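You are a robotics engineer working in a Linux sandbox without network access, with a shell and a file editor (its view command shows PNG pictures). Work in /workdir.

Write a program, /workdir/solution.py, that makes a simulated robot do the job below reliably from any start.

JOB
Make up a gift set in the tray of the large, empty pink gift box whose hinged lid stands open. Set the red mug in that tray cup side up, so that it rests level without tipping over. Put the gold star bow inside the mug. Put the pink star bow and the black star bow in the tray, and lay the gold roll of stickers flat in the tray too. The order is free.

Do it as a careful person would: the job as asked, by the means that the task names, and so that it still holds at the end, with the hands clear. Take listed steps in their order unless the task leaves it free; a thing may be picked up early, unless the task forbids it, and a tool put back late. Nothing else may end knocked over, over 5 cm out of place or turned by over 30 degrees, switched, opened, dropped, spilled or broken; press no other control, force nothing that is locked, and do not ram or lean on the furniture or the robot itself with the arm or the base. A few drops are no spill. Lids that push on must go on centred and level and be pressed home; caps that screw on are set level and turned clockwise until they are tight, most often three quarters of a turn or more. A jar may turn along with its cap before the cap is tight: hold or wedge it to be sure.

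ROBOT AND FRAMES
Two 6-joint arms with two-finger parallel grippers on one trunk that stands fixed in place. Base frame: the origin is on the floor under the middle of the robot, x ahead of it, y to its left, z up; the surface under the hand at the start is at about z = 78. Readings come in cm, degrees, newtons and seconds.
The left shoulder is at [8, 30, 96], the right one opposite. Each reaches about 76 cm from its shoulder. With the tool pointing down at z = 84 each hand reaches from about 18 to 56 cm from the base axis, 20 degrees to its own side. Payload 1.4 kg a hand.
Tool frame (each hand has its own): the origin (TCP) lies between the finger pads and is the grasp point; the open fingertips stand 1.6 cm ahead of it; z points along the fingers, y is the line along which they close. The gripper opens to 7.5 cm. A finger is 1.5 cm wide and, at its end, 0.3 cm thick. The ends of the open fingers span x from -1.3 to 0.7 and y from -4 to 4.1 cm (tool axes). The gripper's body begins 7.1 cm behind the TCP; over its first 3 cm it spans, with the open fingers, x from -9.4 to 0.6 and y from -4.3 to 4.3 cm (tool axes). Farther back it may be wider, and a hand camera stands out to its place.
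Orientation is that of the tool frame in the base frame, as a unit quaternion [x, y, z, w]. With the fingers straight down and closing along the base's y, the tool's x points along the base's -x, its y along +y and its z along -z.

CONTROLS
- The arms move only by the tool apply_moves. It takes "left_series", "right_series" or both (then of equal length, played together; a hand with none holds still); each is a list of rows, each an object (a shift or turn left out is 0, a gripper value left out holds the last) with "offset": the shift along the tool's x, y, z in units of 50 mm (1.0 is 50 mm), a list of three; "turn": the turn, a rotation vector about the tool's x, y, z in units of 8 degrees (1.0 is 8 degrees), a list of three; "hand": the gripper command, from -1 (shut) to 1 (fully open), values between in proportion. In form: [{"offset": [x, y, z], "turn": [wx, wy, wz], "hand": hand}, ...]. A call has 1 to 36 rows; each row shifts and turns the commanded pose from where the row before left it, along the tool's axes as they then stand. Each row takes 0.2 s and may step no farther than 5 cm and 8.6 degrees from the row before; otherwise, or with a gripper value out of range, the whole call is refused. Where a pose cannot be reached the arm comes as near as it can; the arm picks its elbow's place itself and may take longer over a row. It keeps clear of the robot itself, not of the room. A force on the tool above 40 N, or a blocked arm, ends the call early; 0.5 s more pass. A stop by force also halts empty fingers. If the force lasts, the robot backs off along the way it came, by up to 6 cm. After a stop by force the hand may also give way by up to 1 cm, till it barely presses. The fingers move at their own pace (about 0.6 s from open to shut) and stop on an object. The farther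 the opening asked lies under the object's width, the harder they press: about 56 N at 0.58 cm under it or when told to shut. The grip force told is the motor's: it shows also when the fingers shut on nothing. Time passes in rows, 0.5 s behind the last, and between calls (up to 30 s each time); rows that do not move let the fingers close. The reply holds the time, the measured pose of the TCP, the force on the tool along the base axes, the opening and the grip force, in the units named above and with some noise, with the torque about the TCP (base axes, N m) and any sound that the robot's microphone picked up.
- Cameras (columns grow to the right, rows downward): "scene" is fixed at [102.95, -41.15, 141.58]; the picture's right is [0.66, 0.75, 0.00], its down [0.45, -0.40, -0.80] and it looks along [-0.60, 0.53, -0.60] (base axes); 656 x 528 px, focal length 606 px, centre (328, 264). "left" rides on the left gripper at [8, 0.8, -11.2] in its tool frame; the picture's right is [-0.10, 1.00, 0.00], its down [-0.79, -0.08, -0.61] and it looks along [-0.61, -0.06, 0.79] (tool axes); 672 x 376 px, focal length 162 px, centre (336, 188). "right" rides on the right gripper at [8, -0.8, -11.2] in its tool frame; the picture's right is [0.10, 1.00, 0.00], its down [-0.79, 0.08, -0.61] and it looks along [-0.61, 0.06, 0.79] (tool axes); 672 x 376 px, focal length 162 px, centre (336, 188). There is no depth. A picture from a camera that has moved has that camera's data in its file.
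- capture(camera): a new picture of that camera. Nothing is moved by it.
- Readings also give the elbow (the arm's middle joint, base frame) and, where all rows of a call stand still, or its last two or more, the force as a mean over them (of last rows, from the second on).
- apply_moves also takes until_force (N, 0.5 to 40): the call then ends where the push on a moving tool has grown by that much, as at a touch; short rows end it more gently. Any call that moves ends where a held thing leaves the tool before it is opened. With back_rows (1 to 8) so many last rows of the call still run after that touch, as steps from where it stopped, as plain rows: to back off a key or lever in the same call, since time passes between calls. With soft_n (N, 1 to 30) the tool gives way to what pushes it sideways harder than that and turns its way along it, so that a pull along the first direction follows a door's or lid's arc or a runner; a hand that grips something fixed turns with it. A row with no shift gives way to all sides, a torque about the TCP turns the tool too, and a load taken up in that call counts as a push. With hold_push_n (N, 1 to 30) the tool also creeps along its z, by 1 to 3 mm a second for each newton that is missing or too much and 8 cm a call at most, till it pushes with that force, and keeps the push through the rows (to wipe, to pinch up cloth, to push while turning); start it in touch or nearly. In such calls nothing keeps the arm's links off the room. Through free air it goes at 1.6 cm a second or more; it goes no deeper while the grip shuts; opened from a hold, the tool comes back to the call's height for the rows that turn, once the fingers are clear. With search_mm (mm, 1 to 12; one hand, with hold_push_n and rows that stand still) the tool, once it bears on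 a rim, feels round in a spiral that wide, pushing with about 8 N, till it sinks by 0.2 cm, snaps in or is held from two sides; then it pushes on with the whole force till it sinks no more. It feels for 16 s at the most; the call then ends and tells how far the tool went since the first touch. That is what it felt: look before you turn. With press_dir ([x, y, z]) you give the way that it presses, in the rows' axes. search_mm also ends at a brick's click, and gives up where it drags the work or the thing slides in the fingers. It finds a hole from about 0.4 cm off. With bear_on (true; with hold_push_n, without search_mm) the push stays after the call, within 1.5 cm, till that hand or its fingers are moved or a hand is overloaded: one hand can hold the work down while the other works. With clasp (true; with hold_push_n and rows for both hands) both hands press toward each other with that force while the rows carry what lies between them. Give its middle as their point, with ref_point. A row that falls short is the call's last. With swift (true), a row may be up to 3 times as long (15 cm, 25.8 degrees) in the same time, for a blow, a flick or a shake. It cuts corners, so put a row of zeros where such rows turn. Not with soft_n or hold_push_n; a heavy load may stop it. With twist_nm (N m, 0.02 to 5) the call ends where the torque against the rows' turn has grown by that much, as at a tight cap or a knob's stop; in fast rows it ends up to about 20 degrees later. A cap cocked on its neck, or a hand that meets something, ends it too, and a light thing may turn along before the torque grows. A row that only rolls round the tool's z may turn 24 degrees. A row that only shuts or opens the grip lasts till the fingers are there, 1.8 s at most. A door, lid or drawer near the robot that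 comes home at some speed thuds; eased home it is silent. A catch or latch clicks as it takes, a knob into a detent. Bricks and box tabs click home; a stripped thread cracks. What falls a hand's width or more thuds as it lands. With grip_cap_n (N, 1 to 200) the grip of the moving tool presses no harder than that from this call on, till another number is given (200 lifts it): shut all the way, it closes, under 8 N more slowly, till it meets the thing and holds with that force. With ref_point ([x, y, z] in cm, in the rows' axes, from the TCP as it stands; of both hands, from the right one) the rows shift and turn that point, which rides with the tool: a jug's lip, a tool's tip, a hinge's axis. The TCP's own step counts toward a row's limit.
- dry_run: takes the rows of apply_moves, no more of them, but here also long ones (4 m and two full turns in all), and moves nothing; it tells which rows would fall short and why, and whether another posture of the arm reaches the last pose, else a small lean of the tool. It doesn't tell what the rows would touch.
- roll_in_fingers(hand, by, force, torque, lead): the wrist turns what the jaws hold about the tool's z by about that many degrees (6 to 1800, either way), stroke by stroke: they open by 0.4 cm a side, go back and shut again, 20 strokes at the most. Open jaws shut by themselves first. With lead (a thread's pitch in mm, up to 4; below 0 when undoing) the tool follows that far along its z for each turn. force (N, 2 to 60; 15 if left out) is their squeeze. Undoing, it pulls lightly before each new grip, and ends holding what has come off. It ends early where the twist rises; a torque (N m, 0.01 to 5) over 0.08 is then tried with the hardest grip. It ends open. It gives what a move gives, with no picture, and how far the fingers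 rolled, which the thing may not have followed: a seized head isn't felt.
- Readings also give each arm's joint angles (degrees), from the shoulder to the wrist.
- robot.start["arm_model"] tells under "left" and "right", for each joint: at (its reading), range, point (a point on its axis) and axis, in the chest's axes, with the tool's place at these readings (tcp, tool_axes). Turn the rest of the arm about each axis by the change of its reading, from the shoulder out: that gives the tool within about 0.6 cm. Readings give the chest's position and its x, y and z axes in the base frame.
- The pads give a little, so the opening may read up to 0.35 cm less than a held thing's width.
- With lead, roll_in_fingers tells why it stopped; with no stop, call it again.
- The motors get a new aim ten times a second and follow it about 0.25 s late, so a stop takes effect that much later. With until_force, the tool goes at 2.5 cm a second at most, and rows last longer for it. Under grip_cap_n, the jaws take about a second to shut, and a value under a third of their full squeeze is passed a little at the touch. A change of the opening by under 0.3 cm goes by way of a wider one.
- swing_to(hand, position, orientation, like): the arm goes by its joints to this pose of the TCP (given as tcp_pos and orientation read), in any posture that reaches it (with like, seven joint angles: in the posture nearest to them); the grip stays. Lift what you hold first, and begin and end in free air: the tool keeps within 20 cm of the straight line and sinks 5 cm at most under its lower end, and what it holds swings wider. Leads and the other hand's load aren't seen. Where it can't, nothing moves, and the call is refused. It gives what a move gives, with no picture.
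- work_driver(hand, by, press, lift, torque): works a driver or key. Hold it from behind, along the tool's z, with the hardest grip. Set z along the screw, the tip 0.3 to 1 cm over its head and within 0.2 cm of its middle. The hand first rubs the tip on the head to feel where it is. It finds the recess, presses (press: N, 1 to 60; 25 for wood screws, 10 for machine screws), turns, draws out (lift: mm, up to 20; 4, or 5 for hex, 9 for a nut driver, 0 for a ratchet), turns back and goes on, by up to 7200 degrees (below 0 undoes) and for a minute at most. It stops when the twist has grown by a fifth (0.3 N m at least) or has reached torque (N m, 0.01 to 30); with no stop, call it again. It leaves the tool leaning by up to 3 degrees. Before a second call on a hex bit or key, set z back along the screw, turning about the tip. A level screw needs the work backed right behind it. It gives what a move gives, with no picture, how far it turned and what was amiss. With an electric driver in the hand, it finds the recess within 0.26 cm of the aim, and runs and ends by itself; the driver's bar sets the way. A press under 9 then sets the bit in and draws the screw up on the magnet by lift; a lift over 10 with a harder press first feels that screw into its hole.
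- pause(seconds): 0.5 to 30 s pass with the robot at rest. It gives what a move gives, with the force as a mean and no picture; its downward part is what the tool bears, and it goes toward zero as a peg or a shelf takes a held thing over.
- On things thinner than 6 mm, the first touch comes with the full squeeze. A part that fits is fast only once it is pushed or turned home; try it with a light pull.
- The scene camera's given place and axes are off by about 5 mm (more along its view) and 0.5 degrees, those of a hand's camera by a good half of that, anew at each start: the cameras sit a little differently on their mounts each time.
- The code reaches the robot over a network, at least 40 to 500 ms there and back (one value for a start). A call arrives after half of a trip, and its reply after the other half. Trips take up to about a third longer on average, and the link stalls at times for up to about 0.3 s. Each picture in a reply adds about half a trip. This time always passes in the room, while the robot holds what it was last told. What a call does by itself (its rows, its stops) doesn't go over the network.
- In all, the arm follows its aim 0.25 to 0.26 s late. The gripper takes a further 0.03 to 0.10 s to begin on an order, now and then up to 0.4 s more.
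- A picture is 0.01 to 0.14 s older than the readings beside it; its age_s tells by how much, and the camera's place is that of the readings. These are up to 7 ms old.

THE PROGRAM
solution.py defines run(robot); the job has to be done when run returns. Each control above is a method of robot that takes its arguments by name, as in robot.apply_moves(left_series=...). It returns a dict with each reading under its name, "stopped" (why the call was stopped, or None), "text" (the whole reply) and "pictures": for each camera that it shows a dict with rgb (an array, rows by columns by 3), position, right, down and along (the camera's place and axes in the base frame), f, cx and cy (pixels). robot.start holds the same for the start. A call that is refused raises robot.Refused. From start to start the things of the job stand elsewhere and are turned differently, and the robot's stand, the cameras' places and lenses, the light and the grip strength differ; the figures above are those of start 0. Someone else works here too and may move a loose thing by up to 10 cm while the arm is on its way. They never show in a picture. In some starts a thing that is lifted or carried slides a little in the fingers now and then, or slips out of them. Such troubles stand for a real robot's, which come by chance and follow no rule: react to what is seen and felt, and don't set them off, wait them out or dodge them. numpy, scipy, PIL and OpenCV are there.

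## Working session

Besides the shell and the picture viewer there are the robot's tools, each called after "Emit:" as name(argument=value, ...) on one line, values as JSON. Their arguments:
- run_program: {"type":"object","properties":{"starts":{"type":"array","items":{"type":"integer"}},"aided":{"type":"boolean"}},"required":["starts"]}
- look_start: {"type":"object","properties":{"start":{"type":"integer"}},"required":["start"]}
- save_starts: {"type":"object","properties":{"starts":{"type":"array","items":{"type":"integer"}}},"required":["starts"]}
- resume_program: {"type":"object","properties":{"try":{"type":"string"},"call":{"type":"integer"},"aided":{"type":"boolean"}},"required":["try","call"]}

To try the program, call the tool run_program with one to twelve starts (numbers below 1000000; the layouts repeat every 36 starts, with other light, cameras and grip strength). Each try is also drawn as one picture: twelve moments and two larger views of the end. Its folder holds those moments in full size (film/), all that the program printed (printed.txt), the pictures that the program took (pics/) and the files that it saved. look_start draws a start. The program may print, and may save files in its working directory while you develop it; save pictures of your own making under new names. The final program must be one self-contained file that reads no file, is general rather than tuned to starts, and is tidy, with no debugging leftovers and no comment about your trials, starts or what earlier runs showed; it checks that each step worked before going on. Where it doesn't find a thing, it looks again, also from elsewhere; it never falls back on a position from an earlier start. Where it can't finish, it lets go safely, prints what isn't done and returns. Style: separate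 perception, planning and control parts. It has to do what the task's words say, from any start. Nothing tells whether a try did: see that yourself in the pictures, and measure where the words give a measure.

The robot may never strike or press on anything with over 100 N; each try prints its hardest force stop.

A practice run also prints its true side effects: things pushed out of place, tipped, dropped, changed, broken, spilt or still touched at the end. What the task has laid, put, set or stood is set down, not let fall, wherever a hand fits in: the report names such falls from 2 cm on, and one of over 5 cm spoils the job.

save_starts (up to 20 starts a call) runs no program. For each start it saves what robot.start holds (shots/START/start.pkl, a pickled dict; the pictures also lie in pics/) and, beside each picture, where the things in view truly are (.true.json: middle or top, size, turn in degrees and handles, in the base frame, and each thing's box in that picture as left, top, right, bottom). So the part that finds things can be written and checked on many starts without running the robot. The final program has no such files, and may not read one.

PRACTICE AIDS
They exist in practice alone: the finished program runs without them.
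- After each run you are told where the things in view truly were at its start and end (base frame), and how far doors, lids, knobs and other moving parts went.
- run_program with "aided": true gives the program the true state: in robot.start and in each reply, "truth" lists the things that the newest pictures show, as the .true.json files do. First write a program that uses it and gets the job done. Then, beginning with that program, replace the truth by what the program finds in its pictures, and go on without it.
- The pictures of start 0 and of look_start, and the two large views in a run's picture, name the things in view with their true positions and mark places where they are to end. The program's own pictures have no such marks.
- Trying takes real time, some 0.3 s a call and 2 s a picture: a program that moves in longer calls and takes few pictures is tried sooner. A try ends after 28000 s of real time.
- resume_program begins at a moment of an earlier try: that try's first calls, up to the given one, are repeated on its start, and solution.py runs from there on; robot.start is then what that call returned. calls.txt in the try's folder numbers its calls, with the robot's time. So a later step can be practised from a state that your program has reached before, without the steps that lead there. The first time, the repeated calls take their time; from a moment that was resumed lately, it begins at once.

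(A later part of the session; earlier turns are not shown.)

```bash
cd /workdir && cat src/p2c_world.py
```

```text
# ---- What is known of the table ------------------------------------------------------

TRAY, TABLE = "tray", "table"
CELL = 0.5
CELLS = at_height(grid(*(np.arange(axis[0], axis[-1], CELL) for axis in WORK_AREA)), TABLE_Z).reshape(
    len(np.arange(WORK_AREA[0][0], WORK_AREA[0][-1], CELL)), -1, 3)
CLOSE_RANGE = 30.0   # of a hand's camera, within which it is trusted over the scene camera
SLACK = 4.5          # by which two cameras may differ about one place


def hand_range(view):
    """How far off a hand's camera sees the table steeply enough."""
    return min(2.2 * (view.eye.p[2] - TABLE_Z), view.reach)


class World:
    """The box, the things and the free table, as last seen."""

    def __init__(self):
        self.box = None
        self.things = {}                   # name: pose of the middle of its foot
        self.handle = np.zeros(len(RIM))   # evidence for the handle's direction in the mug's own frame
        self.fallen = None                 # pose of the mug's foot while it lies on its side, and not among the things
        self.mug_left_at = None            # where the mug last left the fingers or escaped them
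        self.held = None
        self.unseen = set()                # things that have been put down and not been seen since
        self.faint = set()                 # bows that have only been made out dimly, from afar
        self.handled = set()               # things that have been in the fingers
        self.strayed = set()               # bows that have gone missing since, and may lie upside down
        self.bow_let_go = None             # where the gold bow may have left the mug unnoticed
        self.bow_seen_in_mug = False
        self.decoys = {name: [] for name in KINDS}
        self.misses = []                   # grasps that failed: name, place, tool axes
        self.taken_from = []               # places on the table where things have been picked up
        self.stops_made = dict.fromkeys(KINDS, 0)
        self.clutter = np.full(CELLS.shape[:2], 0.5, np.float32)

    def slabs(self):
        return [BEAM] + [(self.box @ frame, half) for frame, half in BOX_SLABS if self.box is not None]

    def in_tray(self, points, margin=0.0):
        return (np.abs(self.box.inward(points)[..., :2]) < BOX_HALF - BOX_WALL - margin).all(-1)

    def on_ground(self, points):
        return at_height(points, TABLE_Z + TRAY_FLOOR * self.in_tray(at_height(points, TABLE_Z)))

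    def surely_table(self, points):
        """Whether points lie between the box and places where things stand or stood."""
        corners = self.box.outward(at_height(grid((-1, 1), (-1, 1)) * (BOX_HALF - 4.0), 0.0))
        places = np.vstack([corners, *self.taken_from, *(pose.p for pose in self.things.values())])
        edges = ConvexHull(places[:, :2]).equations
        return (points[:, :2] @ edges[:, :2].T + edges[:, 2] < 0.5).all(1)

    def is_done(self, name):
        if name == GOLD_BOW:
            return self.bow_let_go is not None and name not in self.things
        return name in self.things and bool(self.in_tray(self.things[name].p, KINDS[name].radius - 1.0))

    def undone(self):
        return [name for name in (GOLD_BOW, ROLL, PINK_BOW, BLACK_BOW, MUG) if not self.is_done(name)]

    def missing(self):
        return [name for name in self.undone() if name not in self.things and not (name == MUG and self.fallen)]

    def take(self, name):
        self.held = name
        self.misses.pop()
        self.faint.discard(name)
        self.handled.add(name)
        self.taken_from.append(self.things[name].p)
        if name == GOLD_BOW:
            self.bow_let_go = None
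        if name == MUG:
            self.bow_seen_in_mug = False
        return self.things.pop(name)

    def put(self, name, pose, goal):
        self.held = None
        if goal == MUG:
            self.bow_let_go = pose.p
            return
        self.things[name] = Pose(self.on_ground(pose.p), turn(2, bearing(pose.R[:, 0])))
        self.unseen.add(name)
        self.stops_made[name] += goal == TABLE
        if name == MUG:
            self.mug_left_at = pose.p

    def lose(self, name, place):
        self.held = None
        self.decoys[name].clear()
        if name == MUG:
            self.mug_left_at = place
        if name == MUG and self.bow_let_go is not None:
            self.bow_let_go = place

    def expect_miss(self, name, axes):
        """Counts a grasp as missed until the thing is taken."""
        self.misses.append((name, self.things[name].p, axes))

    def missed_axes(self, name):
        return [axes for other, place, axes in self.misses if other == name and apart(place, self.things[name].p) < 2.0]

    def drop_phantoms(self, most_misses):
        """Stops believing in things that the fingers keep missing."""
        for name in list(self.things):
            if len(self.missed_axes(name)) >= most_misses:
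                self.decoys[name].append(self.things.pop(name).p)
                self.misses = [miss for miss in self.misses if miss[0] != name]

    def drop_look_alikes(self):
        """Stops believing in the bows that are left over when no hand can get at them."""
        for name in self.undone():
            if name in BOWS and name in self.things and MUG in self.things:
                self.decoys[name].append(self.things.pop(name).p)

    def reconsider_decoys(self):
        """Gives what has been ruled out another chance, for things that are found nowhere else."""
        for name in self.missing():
            self.decoys[name].clear()

    def handle_bearings(self):
        """The directions, in the mug's own frame, that its handle may have."""
        best = self.handle.max()
        return bearing(RIM[self.handle >= best - 1.5 - 0.3 * max(best, 0.0)])

    def clutter_at(self, points, clutter=None):
        cells = (points[..., :2] - CELLS[0, 0, :2]) / CELL
        return View.sample(self.clutter if clutter is None else clutter, cells[..., ::-1])

    def locate_box(self, view):
        """Finds the box in the scene camera's picture, or follows it if it has been moved."""
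        box = None
        if self.box is not None:
            box, fit = settle_box(view, self.box)
            if fit.share < 0.6:
                box = None
        box = box or find_box(view)
        if self.box is None:
            self.box = box
        elif box is not None and length(box.outward(BOX_EDGES) - self.box.outward(BOX_EDGES)).max() > 1.2:
            for name, pose in self.things.items():
                if self.in_tray(pose.p):
                    self.things[name] = box @ self.box.inverse() @ pose
                    self.unseen.add(name)
            self.box = box

    def observe(self, view, from_hand):
        """Takes in what a picture shows; its camera must be placed in the same frame as the box."""
        view.screen_slabs(self.slabs())
        for foot, radius, top in POSTS:
            view.screen_body(np.vstack([at_height(foot + radius * RIM[::9], z) for z in (BEAM[0].p[2], top)]))
        for name in KINDS:
            if name == self.held or (name == GOLD_BOW and self.bow_seen_in_mug):
                continue
            if name == MUG and self._track_fallen(view, from_hand):
                self.handle = 0.8 * self.handle + handle_evidence(view.toward(self.fallen.p), self.fallen)
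                self._cover(view, MUG, self.fallen)
                continue
            if name in BOWS and name in self.handled and name in self.missing():
                self.strayed.add(name)
            if name in self.strayed:
                count_in_card(view, name)
            foot = self._track(view, name, from_hand)
            if name not in self.things:
                continue
            pose = self.things[name] if foot is None else Pose(foot, self.things[name].R)
            if name == MUG and foot is not None:
                self.handle = 0.8 * self.handle + handle_evidence(view.toward(foot), pose)
            if name == MUG and from_hand and self.held != GOLD_BOW:
                self._check_mug(view, pose)
            self._cover(view, name, pose)
        self._map_clutter(view, from_hand)

    def _track_fallen(self, view, from_hand):
        """Tells whether the mug lies on its side, which it only can once it has been handled, and follows it there.

        A mug that has been seen standing is not taken for fallen from afar.
        """
        if self.mug_left_at is None or not (from_hand or MUG not in self.things or MUG in self.unseen):
            return False
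        known, grounds = self.fallen or self.things.get(MUG), self.on_ground(CELLS[::2, ::2].reshape(-1, 3))
        centre, radius = (known.outward(GLAZE_MIDDLE * UP), 8.0) if known else (self.mug_left_at, 25.0)
        near = apart(grounds, centre) < radius
        if from_hand:
            near &= apart(grounds, view.eye.p) < CLOSE_RANGE
        doubt = from_hand * max(view.height_doubt, 0.4)
        (pose, lying), (_, standing) = (fit_glaze(view, grounds[near], way, doubt) for way in (True, False))
        if standing > max(0.65, lying + 0.1):
            self.fallen = None
        elif lying > max(0.65, standing + 0.2):
            if self.fallen is None or apart(pose.p, self.fallen.p) > SLACK:
                self.fallen, self.handle[:], self.bow_seen_in_mug = pose, 0.0, False
                self.things.pop(MUG, None)
            elif from_hand and lying > 0.75:
                self.fallen = pose
        return self.fallen is not None

    def _check_mug(self, view, pose):
        gold = gold_in_mug(view, pose)
        if gold:
            self.bow_let_go, self.bow_seen_in_mug = pose.p, True
            self.things.pop(GOLD_BOW, None)
        elif gold is not None and not self.bow_seen_in_mug:
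            self.bow_let_go = None

    def _candidates(self, view, name, from_hand):
        """Places where the picture may show the thing, and how much it looks so."""
        feet = self.on_ground(CELLS[::2, ::2].reshape(-1, 3))
        pixels, seen = view.project(feet + UP * min(KINDS[name].height / 2, 3.0))
        seen &= view.sample(cv2.dilate(view.member[name], np.ones((7, 7))), pixels) > 0.4
        seen &= self.in_tray(feet) | (from_shoulders(feet) < KINDS[name].reach)
        if from_hand:
            seen &= apart(feet, view.eye.p) < hand_range(view)
        if name == GOLD_BOW and self.bow_let_go is not None:
            seen &= apart(feet, self.bow_let_go) < 20.0
        feet = feet[seen]
        return feet, likeness(view, name, feet)[0] if len(feet) else np.zeros(0)

    def _track(self, view, name, from_hand):
        """Finds, follows or loses one thing; tells where the picture shows its foot, if it does."""
        if name in self.things and from_hand and apart(self.things[name].p, view.eye.p) < CLOSE_RANGE:
            foot = self._refine(view, name, self.things[name].p, True)
            if foot is not None:
                self._note(name, foot, True, SLACK)
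                return foot
        feet, score = self._candidates(view, name, from_hand)
        close = from_hand & (apart(feet, view.eye.p) < CLOSE_RANGE)
        for decoy in self.decoys[name]:
            score -= 0.5 * (apart(feet, decoy) < SLACK) * ~close
        if name in self.faint and (name not in self.things or (score > 0.75).any()):
            self.faint.remove(name)
            self.things.pop(name, None)
        if name in self.things:
            shift = apart(feet, self.things[name].p)
            if not (score[shift < SLACK] > 0.3).any():
                self._doubt(view, name, from_hand)
            if name in self.things:
                score += np.select([shift < SLACK, close & (shift < 12.0)], [0.3, -0.2], -np.inf)
        for _ in range(3):
            if not len(feet) or score.max() < 0.6:
                break
            best = score.argmax()
            foot = self._refine(view, name, feet[best], close[best])
            if foot is not None:
                if name in BOWS and name not in self.things and score[best] < 0.7:
                    self.faint.add(name)
                self._note(name, foot, close[best], SLACK + 1.0 if from_hand else 2.5)
                return foot
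            score[apart(feet, feet[best]) < 3.0] = 0.0
        return None

    def _doubt(self, view, name, from_hand):
        """Forgets a thing that is not seen although its place is in plain sight.

        For a thing in the tray that takes a second look, close and well placed.
        """
        foot = self.things[name].p
        away = apart(foot, view.eye.p)
        if from_hand and not (9.0 * (name == MUG) < away < min(CLOSE_RANGE, hand_range(view))):
            return
        if likeness(view, name, foot[None])[1][0] < 0.8 or view.project(foot + SLACK * RIM)[1].mean() < 0.8:
            return
        if not self.is_done(name):
            del self.things[name]
            self.decoys[name] += [foot] * from_hand
        elif name in self.unseen and from_hand and view.height_doubt < 0.5:
            del self.things[name]
        else:
            self.unseen.add(name)

    def _refine(self, view, name, foot, close):
        """The place near `foot` at which the thing's outline fits the picture; or None."""
        view, doubt = view.toward(foot), view.height_doubt * close
        ground = self.on_ground(foot)[2]
        foot = at_height(foot, np.clip(foot[2], ground - 2.5 * doubt, ground + 2.5 * doubt))
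        if name in BOWS:
            foot, score = fit_bow(view, name, foot, doubt)
            return foot if score > 0.25 or not close else None
        sigma = (0.01, 0.01, 0.01, 0.8, 0.8, 0.01 + 0.7 * doubt)
        return fit_cylinder(view, name, Pose(foot, np.eye(3)), sigma, 0.66 if name == MUG and close else 0.55)

    def _note(self, name, foot, close, slack):
        """Takes a sighting. One from afar only counts if the thing is new or has moved by more than `slack`."""
        known = self.things.get(name)
        self.unseen.discard(name)
        if close:
            self.faint.discard(name)
        if known is None or apart(foot, known.p) > slack:
            self.things[name] = Pose(foot, np.eye(3))
            if name == MUG:
                self.handle[:] = 0.0
        elif close:
            self.things[name] = Pose(foot, known.R)
        for other in BOWS if close else ():
            if other != name and other in self.things and apart(self.things[other].p, foot) < KINDS[name].radius + 0.3:
                del self.things[other]

    @staticmethod
    def _cover(view, name, pose):
        """Hides a known thing from the search for the others."""
        mask = np.zeros_like(view.screen)
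        view.paint(mask, pose.outward(body_points(name)), 2)
        if name == MUG:
            handle = np.zeros_like(mask)
            view.paint(handle, pose.outward(handle_points(bearing(RIM[::6])).reshape(-1, 3)), 4)
            handle *= (1 - mask) * cv2.dilate(np.float32(view.member[MUG] > 0.5), np.ones((5, 5)))
            mask, view.blocked = mask + handle, np.maximum(view.blocked, handle)
        for other in BOWS:
            view.member[other] = view.member[other] * (1 - mask)
        view.screen_body(pose.outward(body_points(name)))

    def _map_clutter(self, view, from_hand):
        bare = (view.light > 0.5) & (np.abs(view.redness) < 0.12) & (np.abs(view.yellowness) < 0.25)
        pixels, seen = view.project(CELLS)
        away = apart(CELLS, view.eye.p)
        seen &= view.clear(pixels) & (view.sample(view.screen, pixels) > away)
        if from_hand:
            seen &= away < hand_range(view)
        self.clutter[seen] = view.sample(cv2.dilate(np.float32(~bare), np.ones((2, 2))), pixels)[seen]
```

```bash
cd /workdir && cat src/p5_job.py
```

```text
# ======================================================================================
# The job
# ======================================================================================

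MOST_STEPS = 36
MOST_SEARCHES = 5
MOST_MISSES = 3
DEEP_PINCH = 0.53   # the opening from which the pads lie well along the curve of the mug's wall
WIDE_PINCH = 6.8    # the opening from which a pinch across the whole mug holds
WIDE_PINCH_FORCE = 30.0
PARKING_SWINGS = (45.0, 80.0)
BEARING_LOOKS = ((0.0, 0.0), (-20.0, 35.0), (20.0, -35.0))   # swing from the box's bearing, yaw
LOOKOUTS = [(swing, radius) for radius in (30.0, 46.0) for swing in (-15.0, -55.0, 25.0)]


class Job:
    def __init__(self, robot):
        self.robot = robot
        self.world = World()
        self.arms = {side: Arm(robot, side) for side in SIDES}
        self.grip = None
        self.searches = 0

    def run(self):
        pictures = self.robot.start["pictures"]
        self.look_from_afar(pictures["scene"])
        for side, arm in self.arms.items():
            self.look(arm, pictures[side])
        for _ in range(MOST_STEPS):
            try:
                if not self.step():
                    break
            except Setback as setback:
                print("Setback:", setback)
                self.recover()
        for arm in self.arms.values():
            self.attempt(self.park, arm)
        undone = self.world.undone()
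        print("Not done: " + ", ".join(undone) if undone else "The gift set is made up.")

    def step(self):
        """Does the next thing that is due; tells whether there is any use in going on."""
        world = self.world
        if not world.undone():
            self.inspect()
            return bool(world.undone())
        if world.missing() and self.searches == 0:
            self.search()
        if world.fallen and self.rescue_mug():
            return True
        move = None
        if world.box is not None:
            for arm in self.arms.values():
                self.find_bearings(arm)
            move = plan_move(world, [arm.calibration for arm in self.arms.values()])
        if move is None:
            world.drop_look_alikes()
            self.search()
            world.reconsider_decoys()
            return self.searches <= MOST_SEARCHES
        arm = self.arms[move.side]
        self.make_way(arm)
        self.pick(arm, move)
        self.set_down(arm, move.goal, move.wish)
        self.look_from_afar()
        if move.goal == MUG:
            self.look_into_mug()
        return True

    @staticmethod
    def attempt(action, *arguments):
        """Tells whether an action that the job can do without went through."""
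        try:
            action(*arguments)
        except Setback as setback:
            print("Setback:", setback)
            return False
        return True

    # ---- Looking ---------------------------------------------------------------------

    def look_from_afar(self, picture=None):
        view = View(picture or self.robot.capture(camera="scene")["pictures"]["scene"])
        for side, arm in self.arms.items():
            view.block_arm(side, arm.pose, arm.opening)
        self.world.locate_box(view)
        if self.world.box is not None:
            self.world.observe(view, from_hand=False)

    def look(self, arm, picture=None):
        """Looks with a hand's camera; tells whether the box was seen where it is known to be.

        A hand that could not be calibrated on the box is only trusted about what lies right before it.
        """
        world, view = self.world, arm.view(picture)
        if self.grip is not None:
            self.grip.pose = held_pose(view, self.grip.name, arm.pose, self.grip.pose, world.handle_bearings())
        if world.box is None:
            world.locate_box(view)
        sure = world.box is not None and calibrate(view, world.box, arm.calibration, arm.read, self.grip is not None)
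        if arm.calibration.known:
            world.observe(view, from_hand=True)
        elif world.box is not None and arm.bearing_looks == len(BEARING_LOOKS):
            view.height_doubt, view.reach = 1.5, 21.0
            world.observe(view, from_hand=True)
        return sure

    def find_bearings(self, arm):
        """Shows the box and the open fingers to the hand's camera until both have been fitted."""
        toward = np.clip(bearing(self.world.box.p - SWING_AXIS[arm.side]), -35.0, 35.0)
        for swing, yaw in BEARING_LOOKS[arm.bearing_looks:]:
            if arm.calibration.known and arm.mount_fitted:
                return
            arm.bearing_looks += 1
            self.visit(arm, raised_pose(arm.side, toward + swing, 42.0, yaw, 35.0))

    def visit(self, arm, pose):
        """Looks from a pose, if the hand can get there."""
        self.make_way(arm)
        if pose is not None and self.attempt(self.travel, arm, pose):
            self.look(arm)

    def clear_view(self, swing):
        for arm in self.arms.values():
            self.attempt(self.park, arm, swing)
        self.look_from_afar()

    def search(self):
        """Looks for what is missing: from afar with the arms drawn aside, then all over with the hands."""
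        self.searches += 1
        for swing in PARKING_SWINGS:
            self.clear_view(swing)
            if not self.world.missing():
                return
        if GOLD_BOW in self.world.missing():
            self.look_into_mug()
        for side, arm in self.arms.items():
            for swing, radius in LOOKOUTS:
                if self.world.missing():
                    self.visit(arm, raised_pose(side, outward(side, swing), radius, 0.0, radius - 30.0))

    def look_at(self, point, most_slant):
        """Looks down on a point with the hand that gets the better view of it."""
        views = [plan_viewpoint(self.world, arm.calibration, point, most_slant) for arm in self.arms.values()]
        best = int(np.argmin([cost for cost, _ in views]))
        if np.isfinite(views[best][0]):
            self.visit(self.arms[SIDES[best]], views[best][1])

    def look_into_mug(self):
        if MUG in self.world.things and not self.world.bow_seen_in_mug:
            self.look_at(self.world.things[MUG].p + 2.0 * UP, 25.0)

    def inspect(self):
        """Checks that all is where it belongs, with the hands clear."""
        world = self.world
        self.look_into_mug()
        self.clear_view(PARKING_SWINGS[0])
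        for name in list(world.unseen):
            if name in world.unseen and name in world.things:
                self.look_at(world.things[name].p, 50.0)

    # ---- Moving ----------------------------------------------------------------------

    def travel(self, arm, goal):
        spheres = gripper_spheres(arm.opening)
        if self.grip is not None:
            spheres = np.vstack([spheres, self.grip.spheres()])
        paths = plan_journey(self.world, arm.calibration, arm.calibration.true(arm.aim), goal, spheres)
        if not paths:
            raise Setback(f"no free way for the {arm.side} hand")
        for path in paths:
            arm.follow(path, FREE_PACE if self.grip is None else LADEN_PACE)

    def park(self, arm, swing=PARKING_SWINGS[0]):
        goal = raised_pose(arm.side, outward(arm.side, swing), 36.0, 0.0, 20.0)
        if length(goal.p - arm.pose.p) > 5.0:
            self.travel(arm, goal)

    def make_way(self, arm):
        for other in self.arms.values():
            if other is not arm:
                self.park(other)

    def pick(self, arm, move):
        world, name = self.world, move.name
        planned = world.things[name].p
        most_cost = 4.0 + grasp_cost(world, arm.calibration, name, grasp_pose(name, planned, move.axes, move.rim))

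        def grasp():
            if name not in world.things or apart(world.things[name].p, planned) > SLACK:
                raise Setback(f"the {name} is not where it was")
            pose = grasp_pose(name, world.things[name].p, move.axes, move.rim)
            if not grasp_cost(world, arm.calibration, name, pose) < most_cost:
                raise Setback(f"the {name} needs another grasp")
            return pose

        world.expect_miss(name, move.axes)
        arm.open(HANDLING[name].approach)
        self.travel(arm, above(world, arm.calibration, name, grasp(), planned))
        self.look(arm)
        top = above(world, arm.calibration, name, grasp(), planned)
        arm.go(top, slack=1.0)
        arm.go(hover(name, grasp()))
        for _ in range(3):
            self.look(arm)
            off = apart(grasp().p, arm.pose.p)
            arm.settle(hover(name, grasp()))
            if off < 0.7:
                break
        self.close_on(arm, name, grasp())
        self.grip, arm.bears_mug = first_grip(name, arm.side, arm.pose, world.take(name), move.rim), name == MUG
        self.lift(arm, hover(name, Pose(arm.pose.p, move.axes)), top.shifted(TRAIL * UP))

    def lift(self, arm, just_clear, top):
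        """Raises what is held, gently at first, and feels whether it stays in the fingers."""
        pinch = arm.opening
        for pose, pace in ((just_clear, FINE_PACE), (top, LADEN_PACE)):
            arm.go(pose, pace)
            self.check_grip(arm)
            if arm.opening < min(DEEP_PINCH, pinch - 0.15):
                self.look(arm)
                raise Setback(f"the {self.grip.name} has slid in the fingers")

    @staticmethod
    def close_on(arm, name, pose):
        """Lowers the fingers and shuts them. A pinch that only gets the edge of the mug's rim is made again, deeper."""
        for deeper in (0.0, 0.4, 0.8):
            if deeper:
                arm.open(HANDLING[name].approach)
            if arm.lower(pose.shifted(-deeper * UP)) > 0.8 + deeper:
                raise Setback(f"the fingers met something over the {name}")
            arm.shut(HANDLING[name].force)
            if name != MUG or arm.opening > DEEP_PINCH:
                break
        if not arm.holds(name):
            raise Setback(f"the fingers did not get the {name}")

    def check_grip(self, arm):
        if not arm.holds(self.grip.name):
            raise Setback(f"the {self.grip.name} slipped out")

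    def set_down(self, arm, goal, wish):
        world, grip, name = self.world, self.grip, self.grip.name

        def landing():
            self.check_grip(arm)
            if goal == MUG and MUG not in world.things:
                raise Setback(f"the {MUG} is not where it was")
            found = plan_landing(world, arm.calibration, grip, arm.pose, goal, wish)
            if found is None:
                raise Setback(f"no place for the {name}")
            return found

        def approach(spot, pose):
            self.travel(arm, above(world, arm.calibration, name, pose, spot))
            if not self.look(arm) and goal == TRAY:
                self.look_from_afar()
                self.look(arm)

        if name == MUG:
            self.look(arm)
        spot, first = landing()
        approach(spot, first)
        wish = wish or Pose(spot, first.R @ grip.pose.R)
        spot, pose = landing()
        if apart(pose.p, first.p) > 2.0 or length(to_vector(pose.R.T @ first.R)) > 12.0:
            approach(spot, pose)
        top = above(world, arm.calibration, name, pose, spot)
        arm.go(top, slack=0.7)
        if goal == MUG:
            arm.go(pose.shifted(2.0 * UP))
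            self.look(arm)
            spot = landing()[0]
        pose = setting_pose(world, grip, spot, pose.R)
        arm.go(pose.shifted(2.0 * UP))
        arm.settle(pose.shifted(2.0 * UP), 0.15 if goal == MUG else 0.25)
        self.check_grip(arm)
        if arm.lower(pose) > (1.2 if goal == TRAY else 1.5):
            raise Setback(f"the {name} met something on its way down")
        self.let_go(arm, goal)
        arm.go(top.shifted(TRAIL * UP))
        self.look(arm)

    def let_go(self, arm, goal):
        if arm.bears_mug:
            arm.rest_mug()
        name, placed = self.grip.name, arm.pose @ self.grip.pose
        arm.open(HANDLING[name].release)
        self.grip = None
        self.world.put(name, placed, goal)
        if goal == MUG:
            self.narrow_fingers(arm, name)
        arm.go(hover(name, arm.pose), FINE_PACE)

    @staticmethod
    def narrow_fingers(arm, name):
        """Keeps the fingers from jamming in the mug's mouth, unless what they let go is still between them."""
        arm.open(KINDS[name].radius, HANDLING[name].force)
        if arm.opening > HANDLING[name].widths[0]:
            arm.open(HANDLING[name].release)

    # ---- Putting things right --------------------------------------------------------

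    def rescue_mug(self):
        """Does the next step in standing the fallen mug up again; tells whether a hand could try."""
        world = self.world
        self.look_at(world.fallen.outward(GLAZE_MIDDLE * UP), 35.0)
        if not world.fallen:
            return True
        plan = plan_rescue(world, [arm.calibration for arm in self.arms.values()])
        if not np.isfinite(plan.cost):
            return False
        arm = self.arms[plan.side]
        lying = self.reach_for_fallen(arm, plan)
        world.fallen, world.mug_left_at = None, lying.p
        if plan.rim:
            self.swing_up(arm, plan, lying)
        else:
            self.bring_round(arm, plan, lying)
        self.rise(arm)
        self.look(arm)
        self.look_from_afar()
        return True

    def reach_for_fallen(self, arm, plan):
        """Brings the open fingers close to where they are to pinch the fallen mug; tells how it lies."""
        world, planned = self.world, self.world.fallen

        def stages():
            if not world.fallen or apart(world.fallen.p, planned.p) > SLACK:
                raise Setback(f"the {MUG} is not where it was")
            return before_pinch(world.fallen, plan.hold, plan.rim)

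        self.make_way(arm)
        arm.open(HANDLING[MUG].approach if plan.rim else FULL_OPENING)
        self.travel(arm, stages()[0])
        self.look(arm)
        top, near = stages()
        arm.go(top, slack=1.0)
        arm.go(near)
        self.look(arm)
        near = stages()[1]
        arm.settle(near)
        if length(arm.pose.p - near.p) > 1.5 or length(to_vector(near.R.T @ arm.pose.R)) > 12.0:
            raise Setback(f"the {arm.side} hand did not get to the {MUG}")
        return world.fallen

    def swing_up(self, arm, plan, lying):
        arm.go(lying @ plan.hold, FINE_PACE)
        arm.settle(lying @ plan.hold)
        arm.shut(HANDLING[MUG].force)
        if not arm.holds(MUG):
            arm.open(HANDLING[MUG].approach)
            arm.go(before_pinch(lying, plan.hold, True)[1], FINE_PACE)
            raise Setback(f"the fingers did not get the {MUG}")
        self.grip, self.world.held = Grip(MUG, plan.side, plan.hold.inverse(), plan.rim), MUG
        arm.follow(swung_up(lying, plan.twist, plan.draw, np.linspace(0.0, 1.0, 61)) @ plan.hold, FINE_PACE)
        self.check_grip(arm)
        self.let_go(arm, TABLE)

    def bring_round(self, arm, plan, lying):
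        near, pinch = arm.pose, lying @ plan.hold
        inward = unit(pinch.p - near.p)
        for short in (3.3, 2.2, 1.1):
            arm.lower(pinch.shifted(-short * inward))
        for deeper in (0.0, 0.6, 1.2):
            if deeper:
                arm.open(FULL_OPENING)
            arm.lower(pinch.shifted(deeper * inward))
            arm.shut(WIDE_PINCH_FORCE)
            if not KINDS[MUG].radius < arm.opening < WIDE_PINCH:
                break
        if arm.opening < WIDE_PINCH:
            raise Setback(f"the fingers did not get the {MUG}")
        way = brought_round(lying, plan.twist, plan.draw, np.linspace(0.0, 1.0, 121))
        arm.follow((way @ plan.hold).shifted(arm.pose.p - pinch.p), FINE_PACE)
        arm.open(FULL_OPENING)
        self.world.mug_left_at = way.p[-1]
        arm.go(arm.pose @ pinch.inverse() @ near, FINE_PACE)

    def recover(self):
        """Gets both hands empty and clear of things, and sees how things stand."""
        for arm in self.arms.values():
            if self.grip is not None and self.grip.side == arm.side:
                self.attempt(self.unload, arm)
            elif arm.clenched:
                self.attempt(arm.open, min(arm.opening + 2.0, FULL_OPENING))
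            self.attempt(self.rise, arm)
        self.world.drop_phantoms(MOST_MISSES)
        self.look_from_afar()

    def rise(self, arm):
        if arm.pose.p[2] < TRAVEL_Z:
            arm.go(Pose(at_height(arm.pose.p, TRAVEL_Z + TRAIL), arm.pose.R))

    def unload(self, arm):
        """Sets what is held down where it is, if it has not left its place or cannot be brought to bare table."""
        world, grip = self.world, self.grip
        if arm.holds(grip.name) and apart((arm.pose @ grip.pose).p, world.taken_from[-1]) > 3.0:
            self.attempt(self.rise, arm)
            self.attempt(self.set_down, arm, TABLE, None)
        if self.grip is not None and arm.holds(grip.name):
            foot = world.on_ground((arm.pose @ grip.pose).p)
            pose = setting_pose(world, grip, foot, levelled(arm.pose.R, grip))
            self.attempt(arm.go, pose.shifted(2.0 * UP), FINE_PACE)
            self.attempt(arm.lower, pose)
            self.let_go(arm, TABLE)
        elif self.grip is not None:
            world.lose(grip.name, arm.pose.p)
            self.grip, arm.bears_mug, self.searches = None, False, 0


def run(robot):
    Job(robot).run()
```

```bash
cd /workdir && cat src/p2b_things.py
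```

```text
# ---- The robot's hands ---------------------------------------------------------------

# The edges that bound a finger as its camera sees it (y from the pad): ends, points to use, way outward.
FINGER_OUTLINE = [((0.7, 0.22, 1.2), (0.7, 0.67, -1.1), 7, (0, 1, 0)),
                  ((0.7, 0.78, -1.6), (0.7, 2.15, -4.8), 9, (0, 1, 0)),
                  ((-1.5, 0.17, 1.0), (-4.5, 0.36, -2.2), 10, (0, -1, 0)),
                  ((0.52, 0.12, 1.54), (0.52, 0.18, 1.54), 2, (1, 0, 1))]


@dataclass
class Calibration:
    """How one hand and its camera truly lie, compared with what the motors read."""
    side: str
    mount: Pose = None                                              # the camera in the tool frame
    twist: np.ndarray = field(default_factory=lambda: np.zeros(3))  # of the wrist's pitch, lean and roll
    shift: np.ndarray = field(default_factory=lambda: np.zeros(3))
    known: bool = False

    def _error(self, pose):
        joints = inverse_kinematics(self.side, pose)[0]
        return wrist_axes(joints + np.r_[0, 0, 0, self.twist]) @ np.swapaxes(wrist_axes(joints), -1, -2)

    def true(self, read):
        return Pose(read.p + self.shift, self._error(read) @ read.R)

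    def read(self, true):
        return Pose(true.p - self.shift, np.swapaxes(self._error(true), -1, -2) @ true.R)

    def learn(self, read, true):
        joints = inverse_kinematics(self.side, read)[0]
        wrist = Rotation.from_matrix(turn(2, -joints[0]) @ true.R @ FINGERS_DOWN).as_euler("YXZ", degrees=True)
        self.twist = wrap(wrist - [joints[1:4].sum() - 180.0, joints[4], joints[5]])
        self.shift = true.p - read.p
        self.known = True


def fit_mount(view, tool, opening):
    """The hand camera's pose in the tool frame, from where it sees the fingers (None if it cannot tell)."""
    points, tangents, outward = [], [], []
    for first, last, count, way in FINGER_OUTLINE:
        for mirror in (np.array([1, 1, 1]), np.array([1, -1, 1])):
            points.append((np.linspace(first, last, count) + (0, opening / 2, 0)) * mirror)
            tangents += [unit(np.subtract(last, first)) * mirror] * count
            outward += [way * mirror] * count
    points = tool.outward(np.vstack(points))
    pixels, normals = edge_normals(view, points, np.array(tangents) @ tool.R.T)
    beyond = view.project(points + 0.1 * np.array(outward) @ tool.R.T)[0] - pixels
    normals *= np.sign((normals * beyond).sum(1))[:, None]
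    darkness = np.clip(-np.log(view.light), 0.0, 1.3)
    fit = fit_outline(view, darkness, lambda motion: (points, normals), view.eye.p, np.full(6, 0.3), 0.6)
    return fit.place(tool).inverse() @ view.eye if fit.share > 0.72 else None


def calibrate(view, box, calibration, read, laden):
    """Corrects the hand's pose by where its camera sees the box; tells whether that could be done.

    What a laden hand holds hides much of the box; then less of its outline will do, if that fits well.
    """
    tool = calibration.true(read)
    sigma = (1.0, 1.0, 1.0, 0.5, 0.5, 0.4) if calibration.known else (3.0, 3.0, 3.0, 1.0, 1.0, 0.6)
    fit = fit_box(view, box, tool.p, sigma)
    if fit.share < 0.65 or fit.count < (40 if laden and calibration.known and fit.share > 0.85 else 70):
        return False
    calibration.learn(read, fit.transform().inverse() @ tool)
    view.eye, view.height_doubt = calibration.true(read) @ calibration.mount, 0.25
    return True


# ---- Round things --------------------------------------------------------------------

RIM = heading(np.arange(0.0, 360.0, 5.0))
SIGHT_ANGLES = np.radians(np.arange(0.0, 360.0, 20.0))
RIBBON_SIZE = {GOLD_BOW: 0.955, PINK_BOW: 0.975, BLACK_BOW: 1.0}   # of a bow's patch of colour against its outline


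def body_points(name):
    """Points on a thing's surface, in its own frame (from the middle of its foot), ring by ring."""
    kind = KINDS[name]
    heights = np.linspace(0.4, kind.height, 19) if name == MUG else np.linspace(0.0, kind.height, 7)
    return np.vstack([at_height(kind.radius * RIM, z) for z in heights])


def handle_points(bearings):
    """Points along the mug's handle, for handles that point to these bearings."""
    return heading(bearings)[..., None, :] * HANDLE[:, :1] + HANDLE[:, 1:] * UP


def silhouettes(view, name, feet):
    """Pixels of the middles of things that stand on `feet`, and the ways from there to their outlines."""
    kind = KINDS[name]
    middles = feet + UP * kind.height / 2
    sight = unit(middles - view.eye.p)
    across = unit(np.cross(sight, UP))
    normals = (np.cos(SIGHT_ANGLES)[:, None] * np.cross(across, sight)[:, None]
               + np.sin(SIGHT_ANGLES)[:, None] * across[:, None])
    half = np.array([kind.radius, kind.radius, kind.height / 2])
    if name in BOWS:
        outline = half * unit(normals * half)
    else:
        outline = half * at_height(unit(normals[..., :2]), 2 * ramp(normals[..., 2], -0.2, 0.2) - 1)
    pixels = view.project(middles)[0][:, None]
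    return pixels, view.project(middles[:, None] + outline)[0] - pixels


def likeness(view, name, feet):
    """How much the picture looks like the thing standing on each of `feet`, and how much of it would show."""
    kind = KINDS[name]

    def mean_over(image, pixels):
        seen = view.clear(pixels) & (view.sample(view.screen, pixels) > apart(feet, view.eye.p)[:, None])
        return (view.sample(image, pixels) * seen).sum(1) / np.maximum(seen.sum(1), 1), seen.mean(1)

    def top(radius):
        return view.project(feet[:, None] + at_height(radius * RIM[::6], kind.height))[0]

    middles, ways = silhouettes(view, name, feet)
    inside = middles + np.hstack([0.4 * ways[:, ::2], 0.75 * ways])
    if name == MUG:
        wall = grid(np.arange(-60, 61, 20), (1.5, 3.0, 4.5, 6.0))
        facing = heading(bearing(view.eye.p - feet)[:, None] + wall[:, 0])
        inside = view.project(feet[:, None] + at_height(kind.radius * facing, wall[:, 1]))[0]
    outside = middles + np.hstack([1.35 * ways, 1.7 * ways])
    within, shown = mean_over(view.member[name], inside)
    around = np.sort(view.sample(view.member[name], outside), 1)
    score = within - 2.0 * around[:, :-6 if name == MUG else -3].mean(1)
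    if name == MUG:
        steepness = (view.eye.p[2] - feet[:, 2] - kind.height) / apart(feet, view.eye.p)
        score -= mean_over(view.member[MUG], top(2.6))[0] * ramp(steepness, 0.1, 0.3)
    elif name == ROLL:
        hole = mean_over(view.light, top(0.5))[0] / np.maximum(mean_over(view.light, top(2.3))[0], 0.01)
        score *= 0.5 + 0.5 * ramp(hole, 0.85, 0.65)
    ground, framed = mean_over(view.ground, outside)
    if name in BOWS:
        score *= ramp(ground, 0.35, 0.6)
    shown = np.minimum(shown, 1.5 * framed) * (length(ways).min(1) > 2.5)
    return score * ramp(shown, 0.25, 0.6), shown


def count_in_card(view, name):
    """Lets the pale card that covers the middle of an overturned bow count as a part of it."""
    ribbon = cv2.morphologyEx(np.uint8(view.member[name] > 0.5), cv2.MORPH_CLOSE, np.ones((9, 9)))
    hulls = np.zeros_like(view.screen)
    for outline in cv2.findContours(ribbon, cv2.RETR_EXTERNAL, cv2.CHAIN_APPROX_SIMPLE)[0]:
        rays = view.rays(outline[:, 0])
        places = rays * (TABLE_Z + 1.0 - view.eye.p[2]) / np.minimum(rays[:, 2:], -0.01)
        if np.ptp(places, axis=0).max() < 4.0 * KINDS[name].radius:
            cv2.fillConvexPoly(hulls, cv2.convexHull(outline), 1.0)
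    view.member[name] = np.maximum(view.member[name], hulls * ramp(view.light, 0.55, 0.75))


def fit_bow(view, name, foot, height_doubt):
    """The place near `foot` where a bow's outline best parts its colour from the ground, and how well it does.

    Where the camera's height is in doubt, the bow's size in the picture has a say in how far away it is.
    """
    member, half = view.member[name] - 0.5, UP * KINDS[name].height / 2
    if name == BLACK_BOW and height_doubt:   # its shadow is dark too, but less so against the ground round it
        middles, ways = silhouettes(view, name, foot[None])
        around = np.percentile(view.sample(view.light, middles + np.hstack([1.4 * ways, 1.7 * ways])), 65)
        member = np.minimum(member, ramp(view.light / around, 0.6, 0.35) - 0.5)
    rings = RIBBON_SIZE[name] * np.linspace(0.7, 1.3, 6)
    sight = foot + half - view.eye.p
    drop = sight[2]
    for reach, stretch in ((1.3, 0.2), (0.5, 0.1)):
        across = unit(np.cross(sight, UP))
        steps = np.linspace(-reach, reach, 9)
        trials = grid(steps, steps, np.linspace(-stretch, stretch, 7) if height_doubt else [0.0])
        sights = (sight + trials[:, :2] @ [across, unit(np.cross(across, sight))]) * np.exp(trials[:, 2:])
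        middles, ways = silhouettes(view, name, view.eye.p + sights - half)
        pixels = middles + np.hstack([ring * ways for ring in rings])
        signs = np.repeat([1, 1, 1, -1, -1, -1], ways.shape[1])
        score = (view.sample(member, pixels) * view.clear(pixels) * signs).mean(1)
        weight = np.exp((score - score.max()) / 0.012)
        sight = weight @ sights / weight.sum()
    trust = height_doubt ** 2 / (height_doubt ** 2 + (0.035 * drop) ** 2)
    return view.eye.p + sight * (trust + (1 - trust) * drop / sight[2]) - half, score.max()


def hull_outline(view, points, keep):
    """Those of a convex body's points that bound its picture, and the outward normals there."""
    pixels = view.project(points)[0]
    corners = pixels[cv2.convexHull(pixels.astype(np.float32), returnPoints=False)[:, 0]]
    normals = unit(np.roll(corners, -1, 0) - corners)[:, ::-1] * [1, -1]
    inside = (corners * normals).sum(1) - pixels @ normals.T
    bounding = (inside.min(1) < 0.15) & keep
    return bounding, normals[inside.argmin(1)][bounding]


def fit_cylinder(view, name, pose, sigma, least_share=0.55):
    """The place of the mug's or the roll's foot at which its outline lies on the picture; or None.

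    Where the colour runs on beyond the outline, as into the mug's handle, that part counts as hidden.
    Unless most of the outline shows, it must be met from two opposite sides.
    """
    own = body_points(name)
    points = pose.outward(own)
    coloured = own[:, 2] < KINDS[name].height - (1.4 if name == MUG else -1.0)

    def outline(motion):
        bounding, normals = hull_outline(view, moved(points, pose.p, motion), coloured)
        return points[bounding], normals

    fit = fit_outline(view, view.tone[name], outline, pose.p, sigma, 0.5)
    if fit.count < 10:
        return None
    bounding, normals = outline(fit.motion)
    pixels = view.project(fit.apply(bounding))[0]
    offsets, found = find_edges(view, view.tone[name], pixels, normals, 2.5, 0.5)
    met = found & (np.abs(offsets) < 1.3)
    shown = met | (view.clear(pixels) & (view.sample(view.member[name], pixels + 1.5 * normals) < 0.5))
    opposed = ((normals[met] @ normals[met].T < -0.7).sum(1) >= 3).sum() >= 6
    if met.sum() > (least_share if opposed else 0.85) * shown.sum() and (opposed or shown.mean() > 0.6):
        return fit.apply(pose.p)
    return None


def held_pose(view, name, tool, held, handle_bearings):
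    """Where a held thing now sits in the tool frame; it is masked in the view afterwards.

    The mug can slide and swing between the pads, which shows best at its foot.
    """
    foot = None
    if name == MUG:
        for handle in handle_points(handle_bearings)[:, :, None] + grid(*[(-0.6, 0.6)] * 3):
            view.paint(view.blocked, (tool @ held).outward(handle.reshape(-1, 3)), 2)
        foot = fit_cylinder(view, name, tool @ held, (5.0, 5.0, 0.01, 0.8, 0.8, 0.6))
    if foot is not None:
        foot = np.where([True, False, True], tool.inward(foot), held.p)
        if length(foot - held.p) > 0.7:
            swing = bearing((foot - GRIP_POINT)[::-2]) - bearing((held.p - GRIP_POINT)[::-2])
            held = Pose(foot, turn(1, swing) @ held.R)
    view.paint(view.blocked, (tool @ held).outward(body_points(name)), 6)
    return held


def handle_evidence(view, mug):
    """For each direction of RIM in the mug's own frame, how much the picture speaks for a handle there."""
    body = np.zeros_like(view.blocked)
    view.paint(body, mug.outward(body_points(MUG)), 2)
    pixels = view.project(mug.outward(handle_points(bearing(RIM)).reshape(-1, 3)))[0].reshape(len(RIM), -1, 2)
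    red = view.sample(cv2.dilate(view.member[MUG], np.ones((2, 2))), pixels)
    return ((2 * red - 1) * view.clear(pixels) * (view.sample(body, pixels) < 0.1)).sum(1)


def gold_in_mug(view, mug):
    """Whether gold ribbon lies on the mug's dark floor (None if the picture cannot tell)."""
    points = mug.outward(np.vstack([at_height(radius * RIM[::3], 2.2) for radius in (0.8, 1.5, 2.2)]))
    sight = view.eye.p - points
    mouth = points + sight * (KINDS[MUG].height - 2.2) / np.maximum(sight[:, 2:], 0.1)
    pixels = view.project(points)[0]
    shown = (apart(mouth, mug.p) < KINDS[MUG].radius - 1.0) & view.clear(pixels)
    if shown.mean() < 0.25:
        return None
    gold = view.sample(ramp(view.yellowness, 0.25, 0.45) * view.ruffled, pixels[shown]).mean()
    if gold < 0.05 and np.median(view.sample(view.light, pixels[shown])) < 0.35:
        return False
    return True if gold > 0.3 else None


# ---- The mug on its side -------------------------------------------------------------

# How red the mug looks by the height over its foot (the glaze fades toward the lip), and across its edge.
GLAZE_ALONG = {-0.8: 0.1, -0.25: 0.12, 0.35: 0.9, 0.9: 1.0, 4.0: 1.0, 7.2: 1.0, 7.9: 0.83, 8.4: 0.62, 8.9: 0.38,
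               9.3: 0.22, 10.0: 0.08}
GLAZE_ACROSS = {3.1: 0.95, 3.6: 0.8, 4.05: 0.15, 4.5: 0.05}
# Marks on the mug: share of the way round to its edge, distance from its axis, height, redness.
GLAZE = np.array([(share, KINDS[MUG].radius, *mark) for share in np.linspace(-0.6, 0.6, 5)
                  for mark in GLAZE_ALONG.items()]
                 + [(share, radius, height, red) for share in (-1, 1) for height in (1.8, 3.4, 5.0, 6.6)
                    for radius, red in GLAZE_ACROSS.items()])
GLAZE_MIDDLE = 4.4


def glaze_match(view, middles, axes):
    """How well the picture shows the red wall of a mug about each of `middles` with each of these axes."""
    share, radius, height, expected = GLAZE.T
    side = np.cross(axes, view.eye.p - middles)
    angle = np.arccos(np.minimum(KINDS[MUG].radius / length(side), 1.0))[:, None] * share
    marks = at_height(radius[:, None] * heading(np.degrees(angle)), height - GLAZE_MIDDLE)
    frames = np.stack([np.cross(unit(side), axes), unit(side), axes], -1)
    pixels, seen = view.project(Pose(middles, frames).outward(marks))
    seen &= view.clear(pixels) & (view.sample(view.screen, pixels) > apart(middles, view.eye.p)[:, None])
    red = np.maximum(view.sample(view.redness, pixels), 0.0)
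    full = np.maximum((red * expected * seen).sum(1) / (seen @ expected ** 2 + 0.01), 0.65)
    misses = np.where(seen, (red / full[:, None] - expected) ** 2, 0.08)
    return 1.0 - misses.mean(1) / expected.var()


def fit_glaze(view, grounds, lying, height_doubt):
    """The best pose for a mug that lies or stands near one of these places on the ground, and how well it matches."""
    seeds = grounds + UP * (KINDS[MUG].radius if lying else GLAZE_MIDDLE)
    pixels, seen = view.project(seeds)
    seeds = seeds[seen & (view.sample(view.member[MUG], pixels) > 0.5)]
    if not len(seeds):
        return None, 0.0
    random = np.random.default_rng(0)
    ways = np.arange(0.0, 360.0, 20.0 if lying else 360.0)
    trials = np.vstack([np.c_[seeds, np.tile((0.0, way), (len(seeds), 1))] for way in ways])   # place, rise, bearing
    for scatter in (1.0, 0.5, 0.3, 0.15, 0.0):
        poses = Pose(trials[:, :3] + height_doubt * trials[:, 3:4] * UP, turn(2, trials[:, 4]) @ turn(1, 90.0 * lying))
        match = glaze_match(view, poses.p, poses.R[..., 2]) - 0.01 * trials[:, 3] ** 2
        best = trials[np.argsort(-match)[:6]]
        around = np.repeat(np.vstack([best, best + (0, 0, 0, 0, 180)]), 50, 0)
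        trials = np.vstack([best, around + scatter * random.normal(size=around.shape) * (0.7, 0.7, 0.0, 1.0, 7.0)])
    pose = poses[match.argmax()]
    return pose.shifted(-GLAZE_MIDDLE * pose.R[:, 2]), match.max()
```

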